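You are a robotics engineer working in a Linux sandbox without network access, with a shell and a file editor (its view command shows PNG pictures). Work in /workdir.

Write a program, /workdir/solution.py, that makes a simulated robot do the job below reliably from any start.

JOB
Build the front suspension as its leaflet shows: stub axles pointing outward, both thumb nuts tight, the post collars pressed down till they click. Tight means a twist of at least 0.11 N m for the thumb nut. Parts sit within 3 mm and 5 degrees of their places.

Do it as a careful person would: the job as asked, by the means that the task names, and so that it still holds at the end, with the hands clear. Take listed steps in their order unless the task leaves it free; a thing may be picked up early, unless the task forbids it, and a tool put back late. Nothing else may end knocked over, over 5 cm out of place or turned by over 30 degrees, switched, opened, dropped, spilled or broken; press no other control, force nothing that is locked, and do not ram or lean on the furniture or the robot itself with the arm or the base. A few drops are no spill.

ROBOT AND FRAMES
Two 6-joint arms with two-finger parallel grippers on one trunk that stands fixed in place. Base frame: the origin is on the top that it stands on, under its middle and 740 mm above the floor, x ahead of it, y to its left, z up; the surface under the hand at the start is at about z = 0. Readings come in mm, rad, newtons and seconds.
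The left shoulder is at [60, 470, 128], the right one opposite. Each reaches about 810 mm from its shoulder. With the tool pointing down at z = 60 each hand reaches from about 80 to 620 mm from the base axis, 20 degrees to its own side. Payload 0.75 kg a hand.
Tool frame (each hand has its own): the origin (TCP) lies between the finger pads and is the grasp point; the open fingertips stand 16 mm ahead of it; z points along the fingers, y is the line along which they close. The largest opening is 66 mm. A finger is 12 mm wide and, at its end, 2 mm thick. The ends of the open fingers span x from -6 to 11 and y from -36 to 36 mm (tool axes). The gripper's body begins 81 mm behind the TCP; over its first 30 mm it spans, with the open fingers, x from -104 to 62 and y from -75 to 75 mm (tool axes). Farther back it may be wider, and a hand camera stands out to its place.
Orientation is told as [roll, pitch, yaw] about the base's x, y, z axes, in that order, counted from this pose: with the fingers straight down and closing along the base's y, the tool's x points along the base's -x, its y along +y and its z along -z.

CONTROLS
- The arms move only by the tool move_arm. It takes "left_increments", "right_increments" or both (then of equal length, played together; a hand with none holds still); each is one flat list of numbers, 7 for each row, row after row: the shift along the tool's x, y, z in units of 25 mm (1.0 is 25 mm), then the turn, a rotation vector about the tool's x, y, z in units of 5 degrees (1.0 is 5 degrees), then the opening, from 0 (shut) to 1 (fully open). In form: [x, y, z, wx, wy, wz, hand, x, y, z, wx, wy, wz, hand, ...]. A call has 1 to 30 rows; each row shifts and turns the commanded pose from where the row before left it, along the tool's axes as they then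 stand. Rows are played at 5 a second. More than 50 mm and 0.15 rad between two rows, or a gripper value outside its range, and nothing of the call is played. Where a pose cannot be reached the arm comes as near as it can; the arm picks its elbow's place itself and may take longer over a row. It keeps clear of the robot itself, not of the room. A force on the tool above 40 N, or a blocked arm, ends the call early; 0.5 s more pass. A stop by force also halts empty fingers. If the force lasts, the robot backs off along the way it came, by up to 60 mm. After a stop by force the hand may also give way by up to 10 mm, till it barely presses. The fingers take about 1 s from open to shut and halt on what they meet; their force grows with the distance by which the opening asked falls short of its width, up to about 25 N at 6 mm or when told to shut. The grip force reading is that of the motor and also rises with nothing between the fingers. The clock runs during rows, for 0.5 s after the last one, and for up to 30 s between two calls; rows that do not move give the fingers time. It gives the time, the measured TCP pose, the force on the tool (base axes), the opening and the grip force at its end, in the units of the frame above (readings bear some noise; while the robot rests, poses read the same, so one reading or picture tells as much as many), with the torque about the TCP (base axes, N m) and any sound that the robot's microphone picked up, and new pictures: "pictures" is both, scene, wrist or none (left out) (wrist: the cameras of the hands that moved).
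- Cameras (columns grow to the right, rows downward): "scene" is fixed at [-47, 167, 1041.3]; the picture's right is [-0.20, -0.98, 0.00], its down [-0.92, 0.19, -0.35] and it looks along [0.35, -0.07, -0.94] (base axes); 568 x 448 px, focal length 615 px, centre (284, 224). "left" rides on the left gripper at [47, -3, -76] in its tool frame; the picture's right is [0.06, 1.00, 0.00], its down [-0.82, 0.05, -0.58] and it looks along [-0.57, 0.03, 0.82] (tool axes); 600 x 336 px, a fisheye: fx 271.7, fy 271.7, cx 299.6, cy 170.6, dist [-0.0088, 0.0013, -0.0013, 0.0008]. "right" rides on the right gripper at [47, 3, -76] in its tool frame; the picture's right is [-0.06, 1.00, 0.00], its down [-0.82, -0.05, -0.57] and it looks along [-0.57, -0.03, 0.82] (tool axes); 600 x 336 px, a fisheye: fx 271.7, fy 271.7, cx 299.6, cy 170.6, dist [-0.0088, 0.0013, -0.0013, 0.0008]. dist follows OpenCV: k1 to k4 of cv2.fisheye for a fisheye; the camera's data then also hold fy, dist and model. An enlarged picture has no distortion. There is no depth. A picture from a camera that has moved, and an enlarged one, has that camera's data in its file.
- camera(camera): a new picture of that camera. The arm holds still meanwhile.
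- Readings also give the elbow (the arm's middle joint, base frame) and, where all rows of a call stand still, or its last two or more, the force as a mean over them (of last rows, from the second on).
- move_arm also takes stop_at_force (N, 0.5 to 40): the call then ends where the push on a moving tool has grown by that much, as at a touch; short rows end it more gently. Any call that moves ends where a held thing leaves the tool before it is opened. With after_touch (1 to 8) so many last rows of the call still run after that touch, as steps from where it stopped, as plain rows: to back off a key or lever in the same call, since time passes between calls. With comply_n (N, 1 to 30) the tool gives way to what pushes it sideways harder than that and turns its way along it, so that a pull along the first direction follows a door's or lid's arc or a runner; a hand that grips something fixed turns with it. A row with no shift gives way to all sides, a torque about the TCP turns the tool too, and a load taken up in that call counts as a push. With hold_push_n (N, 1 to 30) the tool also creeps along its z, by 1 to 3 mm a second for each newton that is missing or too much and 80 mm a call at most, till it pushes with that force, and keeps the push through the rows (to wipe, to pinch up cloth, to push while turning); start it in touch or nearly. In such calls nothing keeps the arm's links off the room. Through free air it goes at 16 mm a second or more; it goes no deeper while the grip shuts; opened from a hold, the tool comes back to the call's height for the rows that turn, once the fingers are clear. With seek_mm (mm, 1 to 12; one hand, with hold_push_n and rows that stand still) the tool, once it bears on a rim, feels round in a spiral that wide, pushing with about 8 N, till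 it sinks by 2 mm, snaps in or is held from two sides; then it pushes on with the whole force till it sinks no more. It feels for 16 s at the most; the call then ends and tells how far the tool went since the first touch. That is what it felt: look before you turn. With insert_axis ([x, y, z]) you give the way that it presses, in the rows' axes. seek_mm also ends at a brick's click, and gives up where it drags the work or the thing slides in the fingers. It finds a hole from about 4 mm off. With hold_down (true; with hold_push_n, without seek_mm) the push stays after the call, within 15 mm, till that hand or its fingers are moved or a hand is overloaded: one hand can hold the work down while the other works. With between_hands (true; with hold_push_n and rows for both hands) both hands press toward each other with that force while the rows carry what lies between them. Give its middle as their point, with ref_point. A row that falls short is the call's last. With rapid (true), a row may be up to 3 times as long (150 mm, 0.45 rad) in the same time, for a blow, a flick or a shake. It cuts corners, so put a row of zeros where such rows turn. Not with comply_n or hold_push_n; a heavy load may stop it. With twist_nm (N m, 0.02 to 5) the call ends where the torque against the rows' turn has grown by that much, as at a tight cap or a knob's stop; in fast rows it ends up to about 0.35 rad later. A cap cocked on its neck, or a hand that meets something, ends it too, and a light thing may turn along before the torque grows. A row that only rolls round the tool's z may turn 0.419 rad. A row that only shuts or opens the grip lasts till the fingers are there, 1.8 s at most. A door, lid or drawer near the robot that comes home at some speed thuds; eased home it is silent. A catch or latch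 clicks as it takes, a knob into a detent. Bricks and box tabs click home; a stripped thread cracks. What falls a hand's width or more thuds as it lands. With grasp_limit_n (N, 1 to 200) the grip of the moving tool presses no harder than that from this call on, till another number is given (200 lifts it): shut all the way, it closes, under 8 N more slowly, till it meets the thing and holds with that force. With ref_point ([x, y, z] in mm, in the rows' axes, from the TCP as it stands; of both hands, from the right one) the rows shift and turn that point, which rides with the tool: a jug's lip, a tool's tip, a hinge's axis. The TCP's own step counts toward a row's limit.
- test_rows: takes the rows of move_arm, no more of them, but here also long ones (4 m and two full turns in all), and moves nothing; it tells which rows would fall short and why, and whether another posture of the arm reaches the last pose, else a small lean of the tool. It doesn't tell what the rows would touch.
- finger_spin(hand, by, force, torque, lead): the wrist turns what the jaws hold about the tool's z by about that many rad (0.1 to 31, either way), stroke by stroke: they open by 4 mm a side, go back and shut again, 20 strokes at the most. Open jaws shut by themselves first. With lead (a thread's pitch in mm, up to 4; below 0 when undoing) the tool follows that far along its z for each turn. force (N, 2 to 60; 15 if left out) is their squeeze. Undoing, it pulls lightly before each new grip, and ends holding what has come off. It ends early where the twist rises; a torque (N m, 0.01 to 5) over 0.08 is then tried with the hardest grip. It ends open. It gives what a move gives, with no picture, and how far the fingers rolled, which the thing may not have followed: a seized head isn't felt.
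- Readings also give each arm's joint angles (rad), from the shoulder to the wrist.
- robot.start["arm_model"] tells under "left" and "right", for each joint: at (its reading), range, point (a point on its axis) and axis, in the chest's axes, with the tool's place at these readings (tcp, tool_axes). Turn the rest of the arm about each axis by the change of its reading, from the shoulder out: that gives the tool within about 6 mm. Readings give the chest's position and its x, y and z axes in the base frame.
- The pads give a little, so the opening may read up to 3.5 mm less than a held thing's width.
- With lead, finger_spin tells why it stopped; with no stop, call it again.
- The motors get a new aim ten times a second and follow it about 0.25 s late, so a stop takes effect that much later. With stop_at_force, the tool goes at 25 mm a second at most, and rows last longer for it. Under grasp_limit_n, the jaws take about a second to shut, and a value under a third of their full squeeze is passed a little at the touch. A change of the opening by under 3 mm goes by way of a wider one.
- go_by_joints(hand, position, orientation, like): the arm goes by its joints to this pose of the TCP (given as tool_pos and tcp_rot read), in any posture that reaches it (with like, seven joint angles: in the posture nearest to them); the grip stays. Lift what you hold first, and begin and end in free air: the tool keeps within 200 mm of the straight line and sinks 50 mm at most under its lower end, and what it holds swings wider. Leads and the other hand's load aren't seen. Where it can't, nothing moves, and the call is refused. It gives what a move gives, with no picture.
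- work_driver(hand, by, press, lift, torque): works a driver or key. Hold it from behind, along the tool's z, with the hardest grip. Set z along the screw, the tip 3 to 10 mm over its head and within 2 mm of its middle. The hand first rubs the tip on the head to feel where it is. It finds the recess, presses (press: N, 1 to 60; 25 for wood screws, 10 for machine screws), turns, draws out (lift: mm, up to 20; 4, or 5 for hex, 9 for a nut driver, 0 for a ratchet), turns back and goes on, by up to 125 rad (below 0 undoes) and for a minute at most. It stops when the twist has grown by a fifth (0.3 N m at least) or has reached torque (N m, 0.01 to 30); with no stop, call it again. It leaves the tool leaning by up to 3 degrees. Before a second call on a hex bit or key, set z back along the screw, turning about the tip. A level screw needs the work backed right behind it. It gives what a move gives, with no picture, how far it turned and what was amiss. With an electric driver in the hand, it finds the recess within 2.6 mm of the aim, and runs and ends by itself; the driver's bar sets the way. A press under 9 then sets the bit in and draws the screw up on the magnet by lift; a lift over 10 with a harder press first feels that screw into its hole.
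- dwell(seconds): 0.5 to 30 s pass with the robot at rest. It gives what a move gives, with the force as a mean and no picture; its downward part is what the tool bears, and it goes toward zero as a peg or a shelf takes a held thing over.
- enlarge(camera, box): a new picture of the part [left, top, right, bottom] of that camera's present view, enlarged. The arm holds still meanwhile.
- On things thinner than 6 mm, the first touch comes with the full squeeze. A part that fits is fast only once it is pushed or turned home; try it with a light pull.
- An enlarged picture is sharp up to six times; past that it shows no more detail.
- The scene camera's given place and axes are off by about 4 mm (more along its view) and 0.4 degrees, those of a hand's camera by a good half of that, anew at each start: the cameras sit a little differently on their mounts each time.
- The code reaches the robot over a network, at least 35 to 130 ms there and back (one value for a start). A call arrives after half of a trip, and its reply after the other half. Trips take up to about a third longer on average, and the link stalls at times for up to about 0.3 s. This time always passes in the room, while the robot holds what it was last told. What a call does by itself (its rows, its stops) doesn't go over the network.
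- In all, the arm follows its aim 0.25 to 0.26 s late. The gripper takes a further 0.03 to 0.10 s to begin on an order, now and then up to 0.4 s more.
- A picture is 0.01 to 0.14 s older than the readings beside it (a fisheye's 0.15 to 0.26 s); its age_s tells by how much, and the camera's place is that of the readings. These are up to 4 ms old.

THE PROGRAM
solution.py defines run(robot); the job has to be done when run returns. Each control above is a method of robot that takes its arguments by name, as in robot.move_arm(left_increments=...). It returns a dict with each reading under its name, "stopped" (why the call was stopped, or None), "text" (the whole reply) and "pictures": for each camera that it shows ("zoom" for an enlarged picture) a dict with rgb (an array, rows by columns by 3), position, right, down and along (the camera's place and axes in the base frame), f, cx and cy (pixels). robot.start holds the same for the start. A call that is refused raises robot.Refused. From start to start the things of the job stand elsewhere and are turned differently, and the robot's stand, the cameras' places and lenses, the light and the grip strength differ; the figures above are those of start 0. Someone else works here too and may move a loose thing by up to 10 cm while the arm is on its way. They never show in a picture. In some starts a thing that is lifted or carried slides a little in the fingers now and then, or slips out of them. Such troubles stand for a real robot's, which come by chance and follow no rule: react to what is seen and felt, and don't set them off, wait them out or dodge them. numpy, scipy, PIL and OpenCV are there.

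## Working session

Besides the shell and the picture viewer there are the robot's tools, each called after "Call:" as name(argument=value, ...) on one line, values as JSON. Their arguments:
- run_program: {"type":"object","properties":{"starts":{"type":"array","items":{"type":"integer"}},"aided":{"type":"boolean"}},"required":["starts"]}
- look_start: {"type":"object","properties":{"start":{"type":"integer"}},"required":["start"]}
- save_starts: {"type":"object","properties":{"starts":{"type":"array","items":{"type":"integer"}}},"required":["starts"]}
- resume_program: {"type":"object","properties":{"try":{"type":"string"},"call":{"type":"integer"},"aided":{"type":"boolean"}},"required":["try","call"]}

Start 0 reads:
time_s: 0.0
left_tool_pos: [333.8, 119.1, 251.3]
left_tcp_rot: [0.009, 0.007, 0.0]
left_force: [-0.1, -0.2, -0.1]
left_torque: [0.06, 0.0, 0.03]
left_grip_width: 66.0
left_gripper_force: 0.0
left_joint angles: [0.908, 0.328, 0.0, 1.047, 0.0, 1.778, 0.906]
left_elbow: [154.2, 349.2, 393.0]
right_tool_pos: [324.1, -143.5, 271.9]
right_tcp_rot: [-0.012, 0.007, 0.0]
right_force: [0.8, -1.4, 0.1]
right_torque: [0.05, -0.06, 0.01]
right_grip_width: 66.0
right_gripper_force: 0.0
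right_joint angles: [0.89, 0.243, 0.0, 1.103, -0.002, 1.808, 0.89]
right_elbow: [142.0, -369.0, 405.0]
chest position: [0.0, 0.1, 128.1]
chest axes: [[1.0, 0.0004, 0.0], [-0.0004, 1.0, 0.0], [0.0, 0.0, 1.0]]
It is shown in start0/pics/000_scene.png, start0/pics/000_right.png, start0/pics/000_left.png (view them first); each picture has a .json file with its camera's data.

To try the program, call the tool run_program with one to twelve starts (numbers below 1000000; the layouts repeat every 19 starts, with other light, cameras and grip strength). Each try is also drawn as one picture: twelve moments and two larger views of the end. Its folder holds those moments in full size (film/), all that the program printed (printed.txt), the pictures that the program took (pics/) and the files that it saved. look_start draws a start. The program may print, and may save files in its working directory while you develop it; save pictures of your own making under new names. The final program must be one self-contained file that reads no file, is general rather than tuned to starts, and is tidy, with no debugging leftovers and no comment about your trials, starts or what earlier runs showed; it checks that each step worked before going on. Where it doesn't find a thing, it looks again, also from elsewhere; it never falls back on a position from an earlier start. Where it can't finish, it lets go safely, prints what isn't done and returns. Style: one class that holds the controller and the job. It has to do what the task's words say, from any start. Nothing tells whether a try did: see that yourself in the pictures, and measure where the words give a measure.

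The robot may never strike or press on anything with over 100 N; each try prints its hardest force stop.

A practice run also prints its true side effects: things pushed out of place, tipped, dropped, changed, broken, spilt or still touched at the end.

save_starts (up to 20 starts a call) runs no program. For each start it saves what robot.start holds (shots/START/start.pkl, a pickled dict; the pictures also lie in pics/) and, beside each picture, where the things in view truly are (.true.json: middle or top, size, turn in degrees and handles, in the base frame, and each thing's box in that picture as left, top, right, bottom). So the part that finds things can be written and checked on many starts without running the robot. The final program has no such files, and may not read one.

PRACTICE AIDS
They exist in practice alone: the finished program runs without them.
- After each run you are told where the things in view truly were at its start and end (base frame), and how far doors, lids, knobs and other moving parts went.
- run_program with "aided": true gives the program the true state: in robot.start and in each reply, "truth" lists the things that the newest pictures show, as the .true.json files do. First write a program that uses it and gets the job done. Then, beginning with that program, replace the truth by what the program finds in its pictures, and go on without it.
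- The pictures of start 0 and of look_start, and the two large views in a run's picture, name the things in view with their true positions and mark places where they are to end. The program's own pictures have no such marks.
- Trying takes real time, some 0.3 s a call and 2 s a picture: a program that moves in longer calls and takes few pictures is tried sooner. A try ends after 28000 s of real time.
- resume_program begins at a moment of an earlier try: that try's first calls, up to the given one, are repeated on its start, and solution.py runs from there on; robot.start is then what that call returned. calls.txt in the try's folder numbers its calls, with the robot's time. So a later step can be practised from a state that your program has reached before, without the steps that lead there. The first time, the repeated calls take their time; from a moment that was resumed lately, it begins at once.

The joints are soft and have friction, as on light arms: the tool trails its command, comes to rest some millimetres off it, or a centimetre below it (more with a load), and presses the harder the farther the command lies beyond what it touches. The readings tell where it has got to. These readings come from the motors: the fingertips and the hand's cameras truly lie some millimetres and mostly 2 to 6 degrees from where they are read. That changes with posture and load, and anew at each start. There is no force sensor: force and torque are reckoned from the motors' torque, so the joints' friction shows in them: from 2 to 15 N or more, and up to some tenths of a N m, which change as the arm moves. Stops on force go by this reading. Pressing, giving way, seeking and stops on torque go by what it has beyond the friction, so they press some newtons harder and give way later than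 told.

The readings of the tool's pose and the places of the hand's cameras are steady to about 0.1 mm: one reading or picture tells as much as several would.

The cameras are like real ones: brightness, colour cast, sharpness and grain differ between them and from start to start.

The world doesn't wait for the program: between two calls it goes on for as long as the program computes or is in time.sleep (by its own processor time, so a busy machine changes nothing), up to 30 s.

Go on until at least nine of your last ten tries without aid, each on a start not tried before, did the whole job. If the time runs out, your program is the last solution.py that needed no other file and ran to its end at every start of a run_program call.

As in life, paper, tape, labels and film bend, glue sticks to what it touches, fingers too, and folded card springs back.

```bash
cd /workdir; ls -laR . | head -60; cat start0/pics/*.json; nproc; free -g; python3 -V
```

```text
.:
total 16
drwxr-xr-x  4 agent agent 4096 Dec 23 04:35 .
drwxr-xr-x 22 root  root  4096 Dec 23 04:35 ..
drwxr-xr-x  2 agent agent 4096 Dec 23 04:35 pics
drwxr-xr-x  3 agent agent 4096 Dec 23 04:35 start0

./pics:
total 8
drwxr-xr-x 2 agent agent 4096 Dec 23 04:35 .
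drwxr-xr-x 4 agent agent 4096 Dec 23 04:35 ..

./start0:
total 12
drwxr-xr-x 3 agent agent 4096 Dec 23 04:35 .
drwxr-xr-x 4 agent agent 4096 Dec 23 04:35 ..
drwxr-xr-x 2 agent agent 4096 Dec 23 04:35 pics

./start0/pics:
total 908
drwxr-xr-x 2 agent agent   4096 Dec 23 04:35 .
drwxr-xr-x 3 agent agent   4096 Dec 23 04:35 ..
-rw-r--r-- 1 agent agent    271 Jan  1  1970 000_left.json
-rw-r--r-- 1 agent agent 283236 Jan  1  1970 000_left.png
-rw-r--r-- 1 agent agent    274 Jan  1  1970 000_right.json
-rw-r--r-- 1 agent agent 269092 Jan  1  1970 000_right.png
-rw-r--r-- 1 agent agent    196 Jan  1  1970 000_scene.json
-rw-r--r-- 1 agent agent 350427 Jan  1  1970 000_scene.png
{"position": [287.2, 115.8, 328.1], "right": [-0.0609, 0.9981, 0.0097], "down": [0.8209, 0.0445, 0.5694], "along": [0.5678, 0.0426, -0.8221], "f": 271.7, "cx": 299.6, "cy": 170.6, "fy": 271.7, "dist": [-0.0088, 0.0013, -0.0013, 0.0008], "model": "fisheye", "age_s": 0.21}{"position": [276.8, -140.5, 347.7], "right": [0.0583, 0.9983, -0.0119], "down": [0.8211, -0.0411, 0.5693], "along": [0.5679, -0.0429, -0.822], "f": 271.7, "cx": 299.6, "cy": 170.6, "fy": 271.7, "dist": [-0.0088, 0.0013, -0.0013, 0.0008], "model": "fisheye", "age_s": 0.182}{"position": [-47.0, 167.0, 1041.3], "right": [-0.2034, -0.9791, 0.0], "down": [-0.916, 0.1903, -0.3533], "along": [0.3459, -0.0719, -0.9355], "f": 615.4, "cx": 284.0, "cy": 224.0, "age_s": 0.117}2
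               total        used        free      shared  buff/cache   available
Mem:               3           0           3           0           0           3
Swap:              0           0           0
Python 3.13.15
```

View /workdir/start0/pics/000_scene.png

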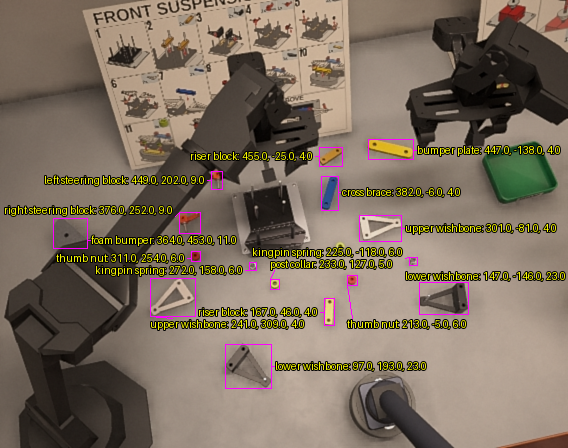

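View /workdir/start0/pics/000_left.png

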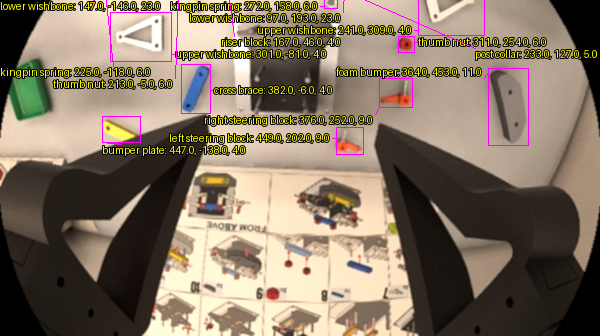

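View /workdir/start0/pics/000_right.png

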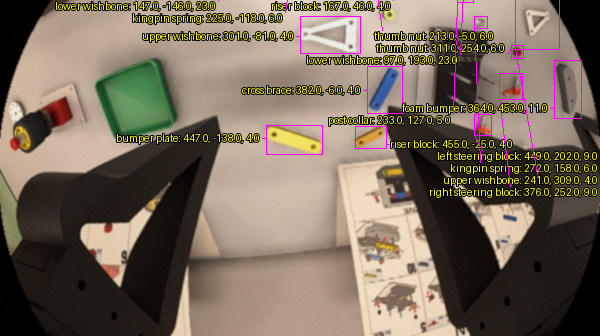

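Call:
save_starts(starts=[0,1,2,3,4,5,6,7,8,9,10,11,12,13,14,15,16,17,18])

```text
shots/0: start.pkl, pics/000_scene.true.json, pics/000_right.true.json, pics/000_left.true.json
shots/1: start.pkl, pics/000_scene.true.json, pics/000_right.true.json, pics/000_left.true.json
shots/2: start.pkl, pics/000_scene.true.json, pics/000_right.true.json, pics/000_left.true.json
shots/3: start.pkl, pics/000_scene.true.json, pics/000_right.true.json, pics/000_left.true.json
shots/4: start.pkl, pics/000_scene.true.json, pics/000_right.true.json, pics/000_left.true.json
shots/5: start.pkl, pics/000_scene.true.json, pics/000_right.true.json, pics/000_left.true.json
shots/6: start.pkl, pics/000_scene.true.json, pics/000_right.true.json, pics/000_left.true.json
shots/7: start.pkl, pics/000_scene.true.json, pics/000_right.true.json, pics/000_left.true.json
shots/8: start.pkl, pics/000_scene.true.json, pics/000_right.true.json, pics/000_left.true.json
shots/9: start.pkl, pics/000_scene.true.json, pics/000_right.true.json, pics/000_left.true.json
shots/10: start.pkl, pics/000_scene.true.json, pics/000_right.true.json, pics/000_left.true.json
shots/11: start.pkl, pics/000_scene.true.json, pics/000_right.true.json, pics/000_left.true.json
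shots/12: start.pkl, pics/000_scene.true.json, pics/000_right.true.json, pics/000_left.true.json
shots/13: start.pkl, pics/000_scene.true.json, pics/000_right.true.json, pics/000_left.true.json
shots/14: start.pkl, pics/000_scene.true.json, pics/000_right.true.json, pics/000_left.true.json
shots/15: start.pkl, pics/000_scene.true.json, pics/000_right.true.json, pics/000_left.true.json
shots/16: start.pkl, pics/000_scene.true.json, pics/000_right.true.json, pics/000_left.true.json
shots/17: start.pkl, pics/000_scene.true.json, pics/000_right.true.json, pics/000_left.true.json
shots/18: start.pkl, pics/000_scene.true.json, pics/000_right.true.json, pics/000_left.true.json
```

Call:
look_start(start=1)

```text
time_s: 0.0
left_tool_pos: [332.0, 124.3, 250.8]
left_tcp_rot: [0.011, 0.008, 0.0]
left_force: [0.5, 0.8, -0.3]
left_torque: [-0.02, 0.02, 0.0]
left_grip_width: 66.0
left_gripper_force: 0.1
left_joint angles: [0.904, 0.309, 0.0, 1.079, 0.0, 1.768, 0.904]
left_elbow: [151.0, 353.9, 395.9]
right_tool_pos: [264.5, -119.1, 296.7]
right_tcp_rot: [-0.01, 0.005, 0.0]
right_force: [-0.2, -0.1, 0.4]
right_torque: [-0.03, 0.0, 0.02]
right_grip_width: 66.0
right_gripper_force: 0.0
right_joint angles: [1.042, 0.213, 0.0, 1.061, 0.0, 1.88, 1.044]
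right_elbow: [121.0, -365.1, 409.0]
chest position: [0.1, 0.1, 127.9]
chest axes: [[1.0, 0.0, 0.0], [0.0, 1.0, 0.0], [0.0, 0.0, 1.0]]
pictures: runs/002_start1/pics/000_scene.png, runs/002_start1/pics/000_right.png, runs/002_start1/pics/000_left.png
```

```bash
cd /workdir; python3 -c "
import json,pickle
d=json.load(open('shots/0/pics/000_scene.true.json'))
print(type(d))
for t in (d if isinstance(d,list) else d.items()): print(t)
s=pickle.load(open('shots/0/start.pkl','rb'))
for k,v in s.items():
    if k!='pictures': print(k,':',v)
print({k:{a:(b if a!='rgb' else b.shape) for a,b in v.items()} for k,v in s['pictures'].items()})
"; ls -R shots/0 runs; pip list 2>/dev/null
```

```text
<class 'dict'>
('time_s', 0.0)
('things', [{'name': 'riser block', 'centre': [455.0, -25.0, 4.0], 'size': [14.0, 46.0, 8.0], 'yaw': -156.0, 'tilt': 0, 'foot_top_z': [0.0, 8.0], 'box': [319, 147, 342, 166]}, {'name': 'lower wishbone', 'centre': [97.0, 193.0, 23.0], 'size': [72.0, 46.0, 45.0], 'yaw': -140.0, 'tilt': 0, 'foot_top_z': [0.0, 45.0], 'box': [225, 344, 271, 388]}, {'name': 'left steering block', 'centre': [449.0, 202.0, 9.0], 'size': [36.0, 38.0, 17.0], 'yaw': -7.0, 'tilt': 0, 'foot_top_z': [0.0, 17.0], 'box': [211, 171, 222, 189]}, {'name': 'kingpin spring', 'centre': [272.0, 158.0, 6.0], 'size': [12.0, 12.0, 12.0], 'yaw': 146.0, 'tilt': 0, 'foot_top_z': [0.0, 12.0], 'box': [249, 262, 256, 270]}, {'name': 'upper wishbone', 'centre': [241.0, 309.0, 4.0], 'size': [72.0, 46.0, 8.0], 'yaw': 114.0, 'tilt': 0, 'foot_top_z': [0.0, 8.0], 'box': [150, 278, 195, 316]}, {'name': 'riser block', 'centre': [167.0, 46.0, 4.0], 'size': [14.0, 46.0, 8.0], 'yaw': 73.0, 'tilt': 0, 'foot_top_z': [0.0, 8.0], 'box': [324, 298, 334, 325]}, {'name': 'lower wishbone', 'centre': [147.0, -146.0, 23.0], 'size':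 [72.0, 46.0, 45.0], 'yaw': 80.0, 'tilt': 0, 'foot_top_z': [0.0, 45.0], 'box': [419, 282, 468, 314]}, {'name': 'right steering block', 'centre': [376.0, 252.0, 9.0], 'size': [36.0, 38.0, 17.0], 'yaw': -177.0, 'tilt': 0, 'foot_top_z': [0.0, 17.0], 'box': [179, 212, 200, 233]}, {'name': 'kingpin spring', 'centre': [225.0, -118.0, 6.0], 'size': [12.0, 12.0, 12.0], 'yaw': 126.0, 'tilt': 0, 'foot_top_z': [0.0, 12.0], 'box': [409, 257, 417, 265]}, {'name': 'upper wishbone', 'centre': [301.0, -81.0, 4.0], 'size': [72.0, 46.0, 8.0], 'yaw': -94.0, 'tilt': 0, 'foot_top_z': [0.0, 8.0], 'box': [359, 215, 401, 241]}, {'name': 'cross brace', 'centre': [382.0, -6.0, 4.0], 'size': [66.0, 16.0, 8.0], 'yaw': 152.0, 'tilt': 0, 'foot_top_z': [0.0, 8.0], 'box': [321, 176, 338, 210]}, {'name': 'foam bumper', 'centre': [364.0, 453.0, 11.0], 'size': [126.0, 42.0, 22.0], 'yaw': -143.0, 'tilt': 0, 'foot_top_z': [0.0, 22.0], 'box': [53, 218, 87, 248]}, {'name': 'bumper plate', 'centre': [447.0, -138.0, 4.0], 'size': [84.0, 20.0, 8.0], 'yaw': 63.0, 'tilt': 0, 'foot_top_z': [0.0, 8.0], 'box': [368, 139, 413, 159]}, {'name': 'thumb nut', 'centre': [311.0, 254.0, 6.0], 'size': [15.0, 15.0, 11.0], 'yaw': 179.0, 'tilt': 0, 'foot_top_z': [0.0, 11.0], 'box': [191, 251, 200, 261]}, {'name': 'post collar', 'centre': [233.0, 127.0, 5.0], 'size': [14.0, 14.0, 10.0], 'yaw': 0.0, 'tilt': 0, 'foot_top_z': [0.0, 10.0], 'box': [270, 279, 279, 289]}, {'name': 'thumb nut', 'centre': [213.0, -5.0, 6.0], 'size': [15.0, 15.0, 11.0], 'yaw': -18.0, 'tilt': 0, 'foot_top_z': [0.0, 11.0], 'box': [347, 275, 357, 285]}])
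stopped : None
text : time_s: 0.0
left_tool_pos: [333.8, 119.1, 251.3]
left_tcp_rot: [0.009, 0.007, 0.0]
left_force: [-0.1, -0.2, -0.1]
left_torque: [0.06, 0.0, 0.03]
left_grip_width: 66.0
left_gripper_force: 0.0
left_joint angles: [0.908, 0.328, 0.0, 1.047, 0.0, 1.778, 0.906]
left_elbow: [154.2, 349.2, 393.0]
right_tool_pos: [324.1, -143.5, 271.9]
right_tcp_rot: [-0.012, 0.007, 0.0]
right_force: [0.8, -1.4, 0.1]
right_torque: [0.05, -0.06, 0.01]
right_grip_width: 66.0
right_gripper_force: 0.0
right_joint angles: [0.89, 0.243, 0.0, 1.103, -0.002, 1.808, 0.89]
right_elbow: [142.0, -369.0, 405.0]
chest position: [0.0, 0.1, 128.1]
chest axes: [[1.0, 0.0004, 0.0], [-0.0004, 1.0, 0.0], [0.0, 0.0, 1.0]]
time_s : 0.0
left_tool_pos : [333.8, 119.1, 251.3]
left_tcp_rot : [0.009, 0.007, 0.0]
left_force : [-0.1, -0.2, -0.1]
left_torque : [0.06, 0.0, 0.03]
left_grip_width : 66.0
left_gripper_force : 0.0
left_joint angles : [0.908, 0.328, 0.0, 1.047, 0.0, 1.778, 0.906]
left_elbow : [154.2, 349.2, 393.0]
right_tool_pos : [324.1, -143.5, 271.9]
right_tcp_rot : [-0.012, 0.007, 0.0]
right_force : [0.8, -1.4, 0.1]
right_torque : [0.05, -0.06, 0.01]
right_grip_width : 66.0
right_gripper_force : 0.0
right_joint angles : [0.89, 0.243, 0.0, 1.103, -0.002, 1.808, 0.89]
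right_elbow : [142.0, -369.0, 405.0]
chest position : [0.0, 0.1, 128.1]
chest axes : [[1.0, 0.0004, 0.0], [-0.0004, 1.0, 0.0], [0.0, 0.0, 1.0]]
arm_model : {'left': {'at': [0.90792, 0.32847, 0.0, 1.0465, 0.00052, 1.77849, 0.90652], 'range': [[-3.05433, 3.05433], [-1.81514, 1.22173], [0.0, 0.0], [0.03491, 3.10669], [-3.05433, 3.05433], [-1.8326, 2.19911], [-3.05433, 3.05433]], 'point': [[60.0, 470.0, -48.0], [60.0, 470.0, 0.0], [60.0, 470.0, 0.0], [154.2, 349.3, 264.8], [274.9, 194.7, 303.7], [335.3, 117.3, 323.2], [334.5, 118.3, 218.4]], 'axis': [[0.0, 0.0, -1.0], [0.7883, 0.6153, 0.0], [0.0, 0.0, 0.0], [0.7883, 0.6153, 0.0], [-0.6036, 0.7732, -0.1946], [0.7883, 0.6153, -0.0005], [0.0077, -0.009, 0.9999]], 'slides': [False, False, False, False, False, False, False], 'tcp': [333.8, 119.1, 123.4], 'tool_axes': [[-1.0, 0.0007, 0.0069], [0.0007, 1.0, 0.009], [-0.0069, 0.009, -0.9999]]}, 'right': {'at': [0.89082, 0.24312, 0.0, 1.10357, -0.00105, 1.80886, 0.88959], 'range': [[-3.05433, 3.05433], [-1.81514, 1.22173], [0.0, 0.0], [0.03491, 3.10669], [-3.05433, 3.05433], [-1.8326, 2.19911], [-3.05433, 3.05433]], 'point': [[60.0, -470.0, -48.0], [60.0, -470.0, 0.0], [60.0, -470.0, 0.0], [141.8, -368.9, 276.9], [264.4, -217.3, 321.3], [325.7, -141.5, 343.5], [324.8, -142.7, 238.8]], 'axis': [[0.0, 0.0, 1.0], [-0.7776, 0.6288, 0.0], [0.0, 0.0, 0.0], [-0.7776, 0.6288, 0.0], [0.6131, 0.7581, 0.2222], [-0.7774, 0.629, -0.001], [-0.0081, -0.0116, -0.9999]], 'slides': [False, False, False, False, False, False, False], 'tcp': [324.1, -143.8, 143.8], 'tool_axes': [[-1.0, -0.0001, 0.0073], [-0.0001, 0.9999, -0.0116], [-0.0073, -0.0116, -0.9999]]}}
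{'scene': {'position': array([ -47. ,  167. , 1041.3]), 'right': array([-0.2034, -0.9791,  0.    ]), 'down': array([-0.916 ,  0.1903, -0.3533]), 'along': array([ 0.3459, -0.0719, -0.9355]), 'f': 615.4, 'cx': 284.0, 'cy': 224.0, 'age_s': 0.117, 'rgb': (448, 568, 3)}, 'right': {'position': array([ 276.8, -140.5,  347.7]), 'right': array([ 0.0583,  0.9983, -0.0119]), 'down': array([ 0.8211, -0.0411,  0.5693]), 'along': array([ 0.5679, -0.0429, -0.822 ]), 'f': 271.7, 'cx': 299.6, 'cy': 170.6, 'fy': 271.7, 'dist': array([-0.0088,  0.0013, -0.0013,  0.0008]), 'model': 'fisheye', 'age_s': 0.182, 'rgb': (336, 600, 3)}, 'left': {'position': array([287.2, 115.8, 328.1]), 'right': array([-0.0609,  0.9981,  0.0097]), 'down': array([0.8209, 0.0445, 0.5694]), 'along': array([ 0.5678,  0.0426, -0.8221]), 'f': 271.7, 'cx': 299.6, 'cy': 170.6, 'fy': 271.7, 'dist': array([-0.0088,  0.0013, -0.0013,  0.0008]), 'model': 'fisheye', 'age_s': 0.21, 'rgb': (336, 600, 3)}}
runs:
002_start1

runs/002_start1:
pics

runs/002_start1/pics:
000_left.json
000_left.png
000_right.json
000_right.png
000_scene.json
000_scene.png

shots/0:
pics
start.pkl

shots/0/pics:
000_left.json
000_left.png
000_left.true.json
000_right.json
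000_right.png
000_right.true.json
000_scene.json
000_scene.png
000_scene.true.json
```

View /workdir/runs/002_start1/pics/000_scene.png

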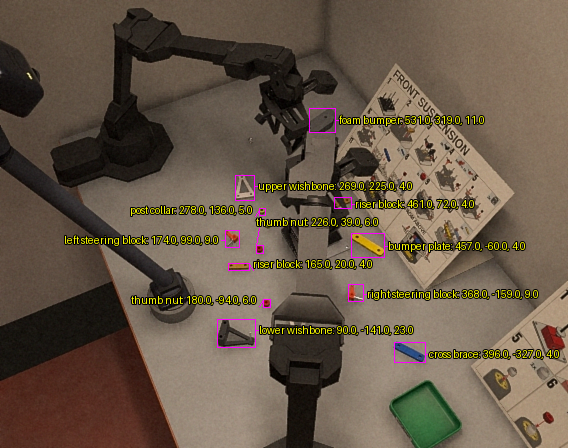

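```bash
cd /workdir; mkdir -p tmp; cat > mont.py <<'E'
import pickle,numpy as np,cv2,json
from PIL import Image
ims=[]
for i in range(19):
    s=pickle.load(open(f'shots/{i}/start.pkl','rb'))
    p=s['pictures']['scene']
    im=p['rgb'].copy()
    cv2.putText(im,str(i),(10,30),0,1,(255,255,0),2)
    print(i,im.shape,p['position'],p['along'],p['f'],s['left_tool_pos'],s['right_tool_pos'],s['pictures']['left']['f'],s['pictures']['left']['rgb'].shape, s['arm_model']['left']['point'][1],s['chest position'])
    ims.append(im)
ims.append(ims[0]*0)
for k in range(0,20,6):
    sub=ims[k:k+6]
    while len(sub)<6: sub.append(ims[-1])
    Image.fromarray(np.vstack([np.hstack(sub[:3]),np.hstack(sub[3:])])).save(f'tmp/m{k//6}.png')
E
python3 mont.py; python3 -c "import numpy,scipy,cv2,PIL;print(numpy.__version__,scipy.__version__,cv2.__version__,PIL.__version__)"; python3 -c "import matplotlib" ; python3 -c "import torch"; python3 -c "import sklearn"; which gcc cc g++; python3 -c "import mujoco"; df -h .
```

```text
0 (448, 568, 3) [ -47.   167.  1041.3] [ 0.3459 -0.0719 -0.9355] 615.4 [333.8, 119.1, 251.3] [324.1, -143.5, 271.9] 271.7 (336, 600, 3) [60.0, 470.0, 0.0] [0.0, 0.1, 128.1]
1 (448, 568, 3) [ -65.  -673.9 1198.6] [ 0.2542  0.5087 -0.8225] 615.4 [332.0, 124.3, 250.8] [264.5, -119.1, 296.7] 271.7 (336, 600, 3) [60.0, 470.0, 0.0] [0.1, 0.1, 127.9]
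2 (448, 568, 3) [-143.1 -285.8  907. ] [ 0.4239  0.3789 -0.8226] 606.3 [310.1, 171.7, 252.4] [322.7, -147.4, 251.8] 271.7 (336, 600, 3) [60.0, 470.0, 0.0] [-0.0, -0.1, 127.8]
3 (448, 568, 3) [-134.4 -577.9  830.9] [ 0.2643  0.6163 -0.7418] 610.4 [289.9, 20.4, 249.9] [310.6, -343.3, 253.0] 271.7 (336, 600, 3) [60.0, 470.0, 0.0] [0.2, 0.0, 128.1]
4 (448, 568, 3) [-246.6 -452.9  743.2] [ 0.5383  0.5036 -0.6758] 615.4 [289.4, 25.4, 250.2] [368.8, -257.6, 252.0] 271.7 (336, 600, 3) [60.0, 470.0, 0.0] [-0.0, 0.1, 127.9]
5 (448, 568, 3) [ -83.1 -386.2  969.7] [ 0.3869  0.3089 -0.8688] 605.3 [340.9, 96.2, 250.7] [325.7, -263.5, 296.3] 271.7 (336, 600, 3) [60.0, 470.0, 0.0] [0.1, 0.1, 128.0]
6 (448, 568, 3) [ -80.8  -55.6 1033.8] [ 0.3218  0.0361 -0.9461] 570.6 [289.7, 20.1, 249.7] [347.7, -233.4, 252.5] 271.7 (336, 600, 3) [60.0, 470.0, 0.0] [0.1, 0.0, 128.0]
7 (448, 568, 3) [-255.6 -557.4  505. ] [ 0.5987  0.6849 -0.4154] 584.2 [307.3, 176.4, 291.4] [332.3, -123.1, 251.3] 271.7 (336, 600, 3) [60.0, 470.0, 0.0] [-0.1, -0.0, 128.1]
8 (448, 568, 3) [-110.  -472.8  882.3] [ 0.3643  0.4976 -0.7871] 441.4 [396.4, 469.8, 272.7] [389.7, -354.3, 277.0] 271.7 (336, 600, 3) [60.0, 470.0, 0.0] [0.1, 0.1, 128.1]
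9 (448, 568, 3) [-180.7 -521.6  764.8] [ 0.4851  0.5434 -0.6851] 472.9 [300.2, 470.2, 326.0] [304.3, -287.9, 338.5] 271.7 (336, 600, 3) [60.0, 470.0, 0.0] [-0.0, -0.1, 128.0]
10 (448, 568, 3) [-1037.2 -1376.6  1347.6] [ 0.5796  0.6161 -0.5334] 615.4 [333.1, 121.7, 251.2] [302.8, -183.2, 252.4] 271.7 (336, 600, 3) [60.0, 470.0, 0.0] [-0.1, 0.2, 128.1]
11 (448, 568, 3) [-216.  -386.9  763.8] [ 0.5091  0.5063 -0.696 ] 548.8 [310.3, 171.6, 299.7] [338.9, -105.2, 250.3] 271.7 (336, 600, 3) [60.0, 470.0, 0.0] [-0.0, 0.0, 127.9]
12 (448, 568, 3) [-379.7 -504.5  692.5] [ 0.5988  0.5604 -0.5722] 586.8 [279.0, 79.9, 277.6] [307.7, -176.3, 276.1] 271.7 (336, 600, 3) [60.0, 470.0, 0.0] [0.0, -0.0, 128.0]
13 (448, 568, 3) [-83.3 448.1 888.7] [ 0.341 -0.393 -0.854] 479.7 [343.8, 87.9, 250.9] [306.3, -177.3, 298.7] 271.7 (336, 600, 3) [60.0, 470.0, 0.0] [0.2, -0.0, 128.1]
14 (448, 568, 3) [  52.7  104.  1029.1] [ 0.2781 -0.0335 -0.96  ] 615.4 [342.9, 89.4, 251.1] [321.4, -148.9, 251.2] 271.7 (336, 600, 3) [60.0, 470.0, 0.0] [-0.1, 0.1, 128.0]
15 (448, 568, 3) [ -408.1 -1089.6  1289.4] [ 0.3887  0.6234 -0.6785] 615.4 [338.6, 105.1, 251.4] [318.0, -157.3, 292.3] 271.7 (336, 600, 3) [60.0, 470.0, 0.0] [-0.0, 0.0, 128.0]
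16 (448, 568, 3) [-204.4 -530.8  761.1] [ 0.4515  0.5775 -0.6802] 615.4 [284.7, 56.3, 290.9] [319.6, -270.2, 252.8] 271.7 (336, 600, 3) [60.0, 470.0, 0.0] [0.0, 0.0, 128.0]
17 (448, 568, 3) [-234.  -580.7 1242. ] [ 0.4212  0.4071 -0.8105] 615.4 [397.0, 469.7, 276.6] [333.9, -301.7, 280.6] 271.7 (336, 600, 3) [60.0, 470.0, 0.0] [0.2, 0.0, 127.9]
18 (448, 568, 3) [-370.4 -595.9  484.9] [ 0.5626  0.729  -0.3899] 583.8 [339.5, 102.0, 250.3] [307.9, -175.1, 252.1] 271.7 (336, 600, 3) [60.0, 470.0, 0.0] [-0.1, -0.2, 128.1]
2.3.5 1.16.1 4.12.0 12.3.0
Filesystem      Size  Used Avail Use% Mounted on
/dev/vda        252G  1.4G   80G   2% /Traceback (most recent call last):
  File "<string>", line 1, in <module>
    import matplotlib
ModuleNotFoundError: No module named 'matplotlib'
Traceback (most recent call last):
  File "<string>", line 1, in <module>
    import torch
ModuleNotFoundError: No module named 'torch'
Traceback (most recent call last):
  File "<string>", line 1, in <module>
    import sklearn
ModuleNotFoundError: No module named 'sklearn'
which: no gcc in (/usr/local/sbin:/usr/local/bin:/usr/sbin:/usr/bin:/sbin:/bin)
which: no cc in (/usr/local/sbin:/usr/local/bin:/usr/sbin:/usr/bin:/sbin:/bin)
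which: no g++ in (/usr/local/sbin:/usr/local/bin:/usr/sbin:/usr/bin:/sbin:/bin)
```

View /workdir/tmp/m0.png

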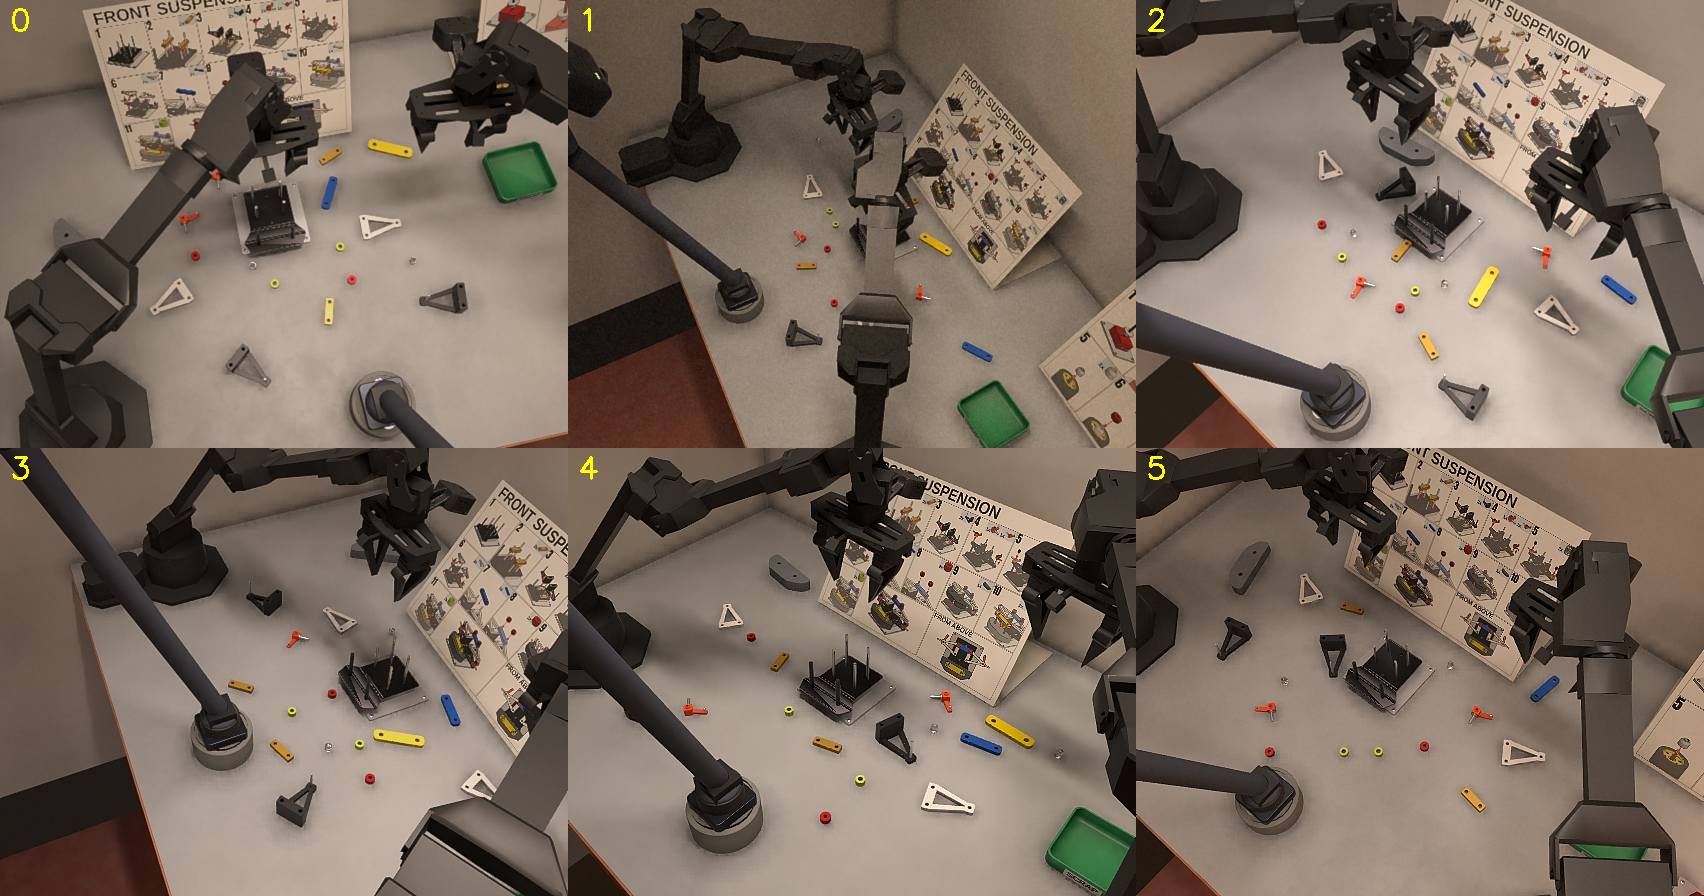

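View /workdir/tmp/m1.png

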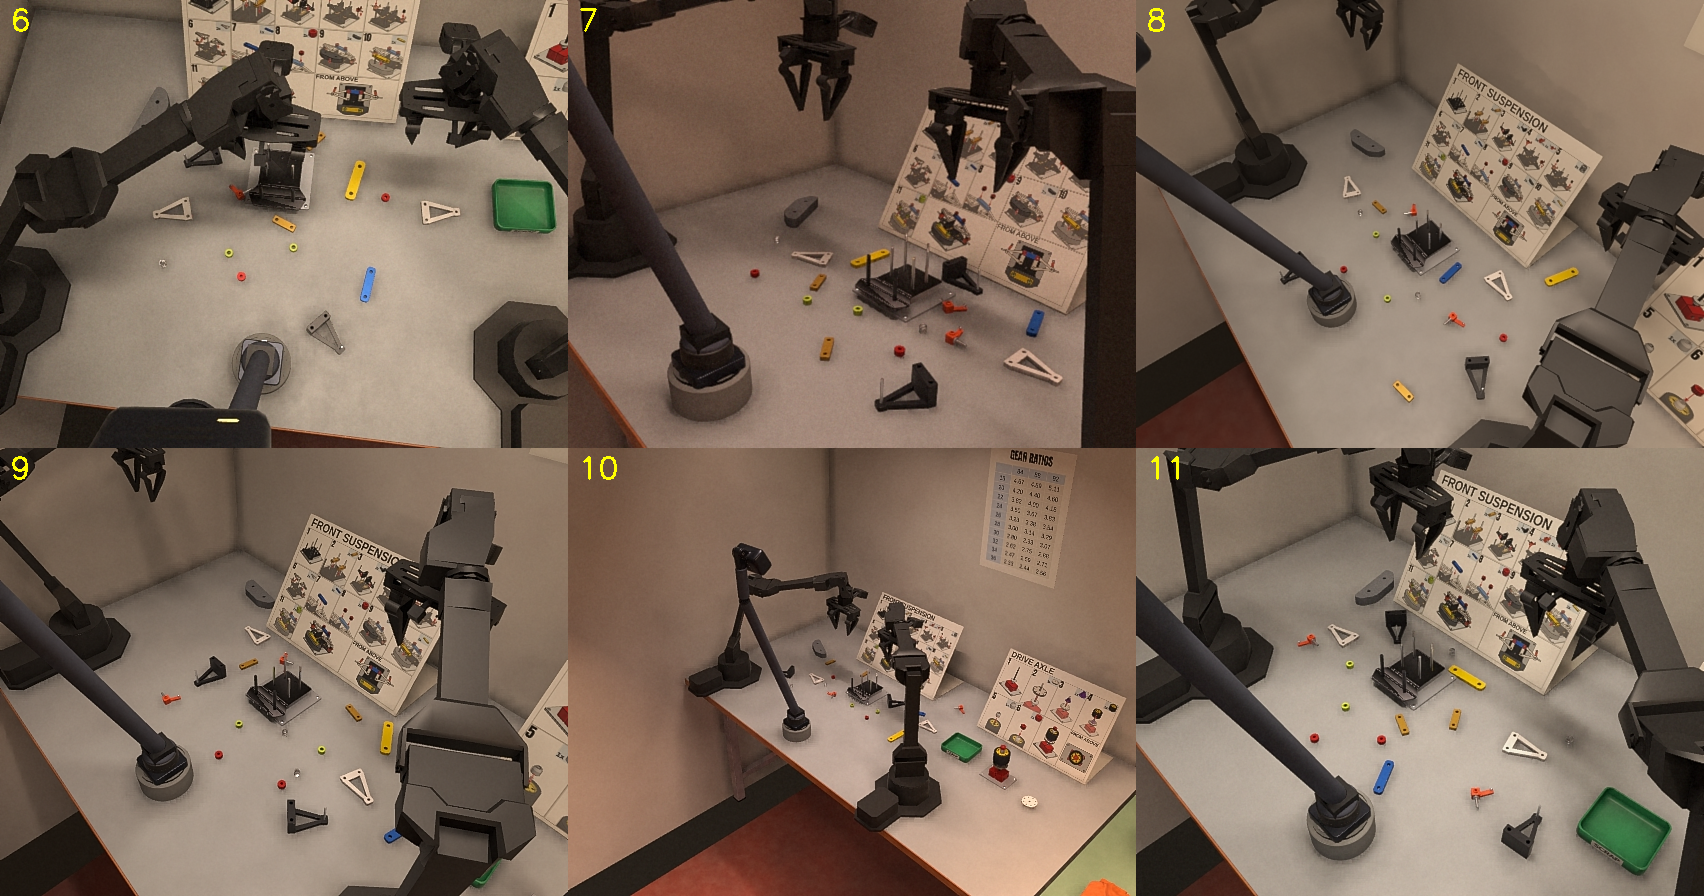

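View /workdir/tmp/m2.png

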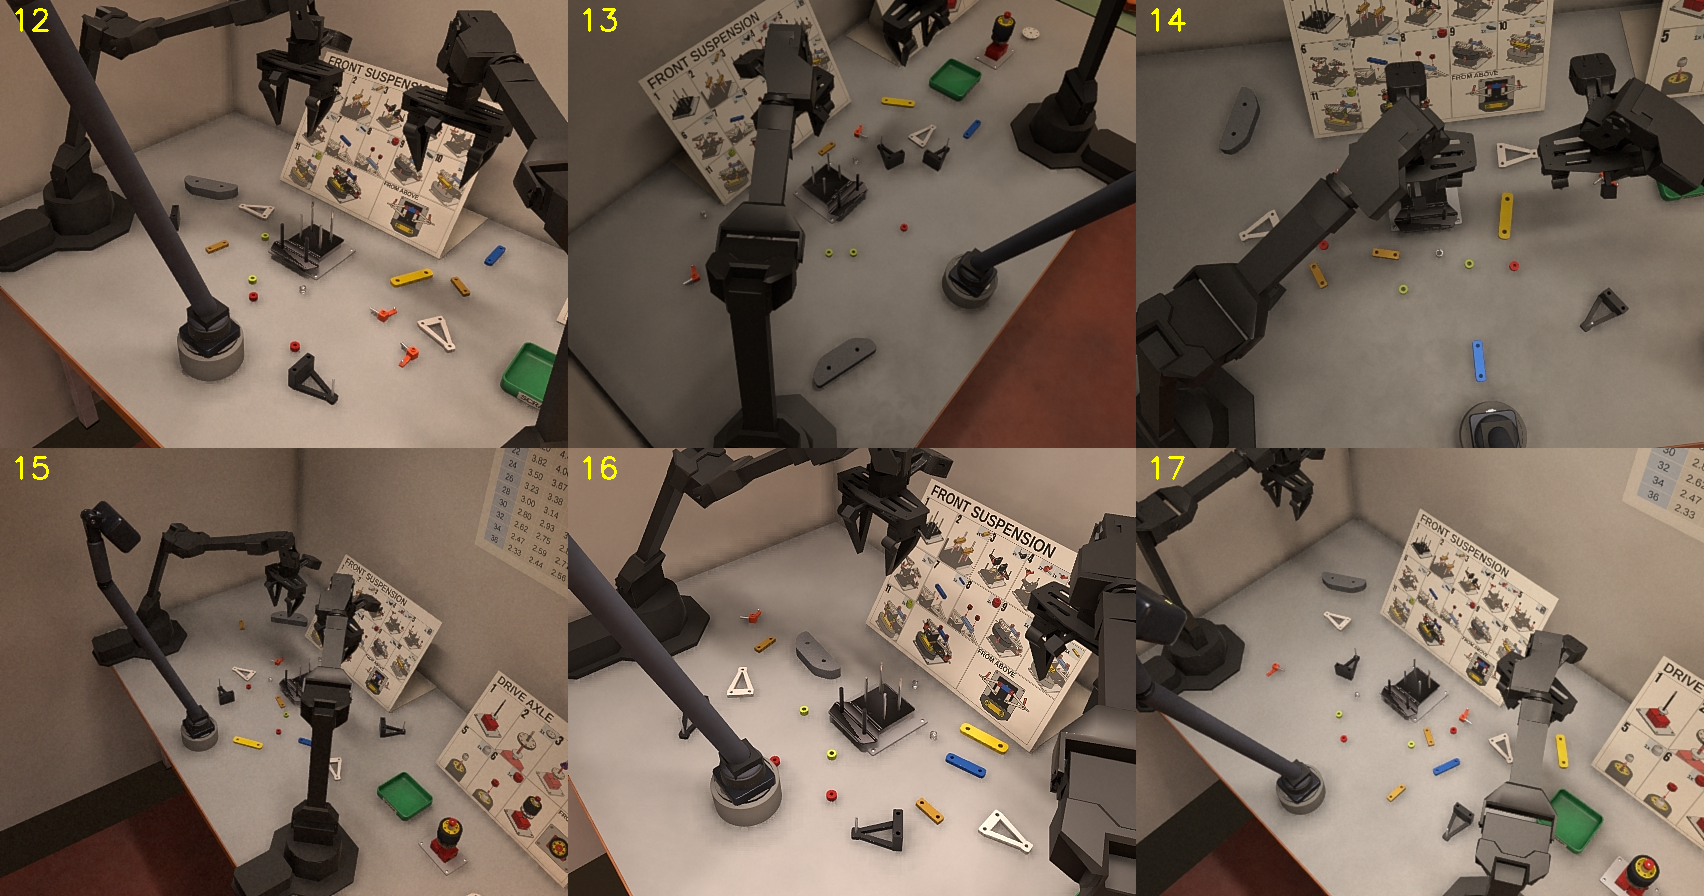

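```bash
cd /workdir; cat > solution.py <<'E'
import numpy as np, cv2, pickle
from PIL import Image
def run(robot):
    print([a for a in dir(robot) if not a.startswith('_')])
    for t in robot.start.get('truth',[]): print(t)
    r=robot.move_arm(left_increments=[0,1,-0.3,0,0,0,1]*10,right_increments=[0,-1,-0.3,0,0,0,1]*10,pictures='both')
    print(r['text'])
    print({k:v for k,v in r.items() if k not in('text','pictures')})
    for i,b in enumerate([[80,0,360,200],[80,0,180,80],[160,0,260,80],[250,0,350,80],[95,60,195,140],[170,50,270,130],[260,40,360,120],[100,100,200,180],[180,90,280,170],[260,80,360,160],[220,170,320,260]]):
        r=robot.enlarge(camera='scene',box=b)
        p=r['pictures']['zoom']
        print(r['text'],{k:(v if k!='rgb' else v.shape) for k,v in p.items()})
E
```

```text
(no output)
```

Call:
run_program(starts=[0], aided=true)

```text
start 0: the program ran to its end; ended at 4 s after 12 calls; force stops 0; side effects: none; picture: runs/003_start0/film.png
truly, at the start (base frame, mm): riser block middle [455.0, -25.0, 4.0], turned -156.0 degrees; lower wishbone middle [97.0, 193.0, 23.0], turned -140.0 degrees; left steering block middle [449.0, 202.0, 9.0], turned -7.0 degrees; kingpin spring middle [272.0, 158.0, 6.0], turned 146.0 degrees; upper wishbone middle [241.0, 309.0, 4.0], turned 114.0 degrees; riser block middle [167.0, 46.0, 4.0], turned 73.0 degrees; lower wishbone middle [147.0, -146.0, 23.0], turned 80.0 degrees; right steering block middle [376.0, 252.0, 9.0], turned -177.0 degrees; kingpin spring middle [225.0, -118.0, 6.0], turned 126.0 degrees; upper wishbone middle [301.0, -81.0, 4.0], turned -94.0 degrees; cross brace middle [382.0, -6.0, 4.0], turned 152.0 degrees; foam bumper middle [364.0, 453.0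, 11.0], turned -143.0 degrees; bumper plate middle [447.0, -138.0, 4.0], turned 63.0 degrees; thumb nut middle [311.0, 254.0, 6.0], turned 179.0 degrees; post collar middle [233.0, 127.0, 5.0], turned 0.0 degrees; thumb nut middle [213.0, -5.0, 6.0], turned -18.0 degrees
truly, at the end (base frame, mm): riser block middle [455.0, -25.0, 4.0], turned -156.0 degrees; lower wishbone middle [97.0, 193.0, 23.0], turned -140.0 degrees; left steering block middle [449.0, 202.0, 9.0], turned -7.0 degrees; kingpin spring middle [272.0, 158.0, 6.0], turned 146.0 degrees; upper wishbone middle [241.0, 309.0, 4.0], turned 114.0 degrees; riser block middle [167.0, 46.0, 4.0], turned 73.0 degrees; lower wishbone middle [147.0, -146.0, 23.0], turned 80.0 degrees; right steering block middle [376.0, 252.0, 9.0], turned -177.0 degrees; kingpin spring middle [225.0, -118.0, 6.0], turned 126.0 degrees; upper wishbone middle [301.0, -81.0, 4.0], turned -94.0 degrees; cross brace middle [382.0, -6.0, 4.0], turned 152.0 degrees; foam bumper middle [364.0, 453.0, 11.0], turned -143.0 degrees; bumper plate middle [447.0, -138.0, 4.0], turned 63.0 degrees; thumb nut middle [311.0, 254.0, 6.0], turned 179.0 degrees; post collar middle [233.0, 127.0, 5.0], turned 0.0 degrees; thumb nut middle [213.0, -5.0, 6.0], turned -18.0 degrees
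446.4, 'cx': 698.4, 'cy': 1254.4, 'age_s': 0.113, 'rgb': (448, 568, 3)}
5.60 times; it has an f, cx and cy of its own {'position': array([ -47. ,  167. , 1041.3]), 'right': array([-0.2034, -0.9791,  0.    ]), 'down': array([-0.916 ,  0.1903, -0.3533]), 'along': array([ 0.3459, -0.0719, -0.9355]), 'f': 3446.4, 'cx': 194.4, 'cy': 1254.4, 'age_s': 0.113, 'rgb': (448, 568, 3)}
5.60 times; it has an f, cx and cy of its own {'position': array([ -47. ,  167. , 1041.3]), 'right': array([-0.2034, -0.9791,  0.    ]), 'down': array([-0.916 ,  0.1903, -0.3533]), 'along': array([ 0.3459, -0.0719, -0.9355]), 'f': 3446.4, 'cx': 1062.4, 'cy': 918.4, 'age_s': 0.123, 'rgb': (448, 568, 3)}
5.60 times; it has an f, cx and cy of its own {'position': array([ -47. ,  167. , 1041.3]), 'right': array([-0.2034, -0.9791,  0.    ]), 'down': array([-0.916 ,  0.1903, -0.3533]), 'along': array([ 0.3459, -0.0719, -0.9355]), 'f': 3446.4, 'cx': 642.4, 'cy': 974.4, 'age_s': 0.123, 'rgb': (448, 568, 3)}
5.60 times; it has an f, cx and cy of its own {'position': array([ -47. ,  167. , 1041.3]), 'right': array([-0.2034, -0.9791,  0.    ]), 'down': array([-0.916 ,  0.1903, -0.3533]), 'along': array([ 0.3459, -0.0719, -0.9355]), 'f': 3446.4, 'cx': 138.4, 'cy': 1030.4, 'age_s': 0.136, 'rgb': (448, 568, 3)}
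5.60 times; it has an f, cx and cy of its own {'position': array([ -47. ,  167. , 1041.3]), 'right': array([-0.2034, -0.9791,  0.    ]), 'down': array([-0.916 ,  0.1903, -0.3533]), 'along': array([ 0.3459, -0.0719, -0.9355]), 'f': 3446.4, 'cx': 1034.4, 'cy': 694.4, 'age_s': 0.125, 'rgb': (448, 568, 3)}
5.60 times; it has an f, cx and cy of its own {'position': array([ -47. ,  167. , 1041.3]), 'right': array([-0.2034, -0.9791,  0.    ]), 'down': array([-0.916 ,  0.1903, -0.3533]), 'along': array([ 0.3459, -0.0719, -0.9355]), 'f': 3446.4, 'cx': 586.4, 'cy': 750.4, 'age_s': 0.125, 'rgb': (448, 568, 3)}
5.60 times; it has an f, cx and cy of its own {'position': array([ -47. ,  167. , 1041.3]), 'right': array([-0.2034, -0.9791,  0.    ]), 'down': array([-0.916 ,  0.1903, -0.3533]), 'along': array([ 0.3459, -0.0719, -0.9355]), 'f': 3446.4, 'cx': 138.4, 'cy': 806.4, 'age_s': 0.115, 'rgb': (448, 568, 3)}
4.98 times; it has an f, cx and cy of its own {'position': array([ -47. ,  167. , 1041.3]), 'right': array([-0.2034, -0.9791,  0.    ]), 'down': array([-0.916 ,  0.1903, -0.3533]), 'along': array([ 0.3459, -0.0719, -0.9355]), 'f': 3063.5, 'cx': 353.7, 'cy': 268.8, 'age_s': 0.138, 'rgb': (448, 568, 3)}
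```

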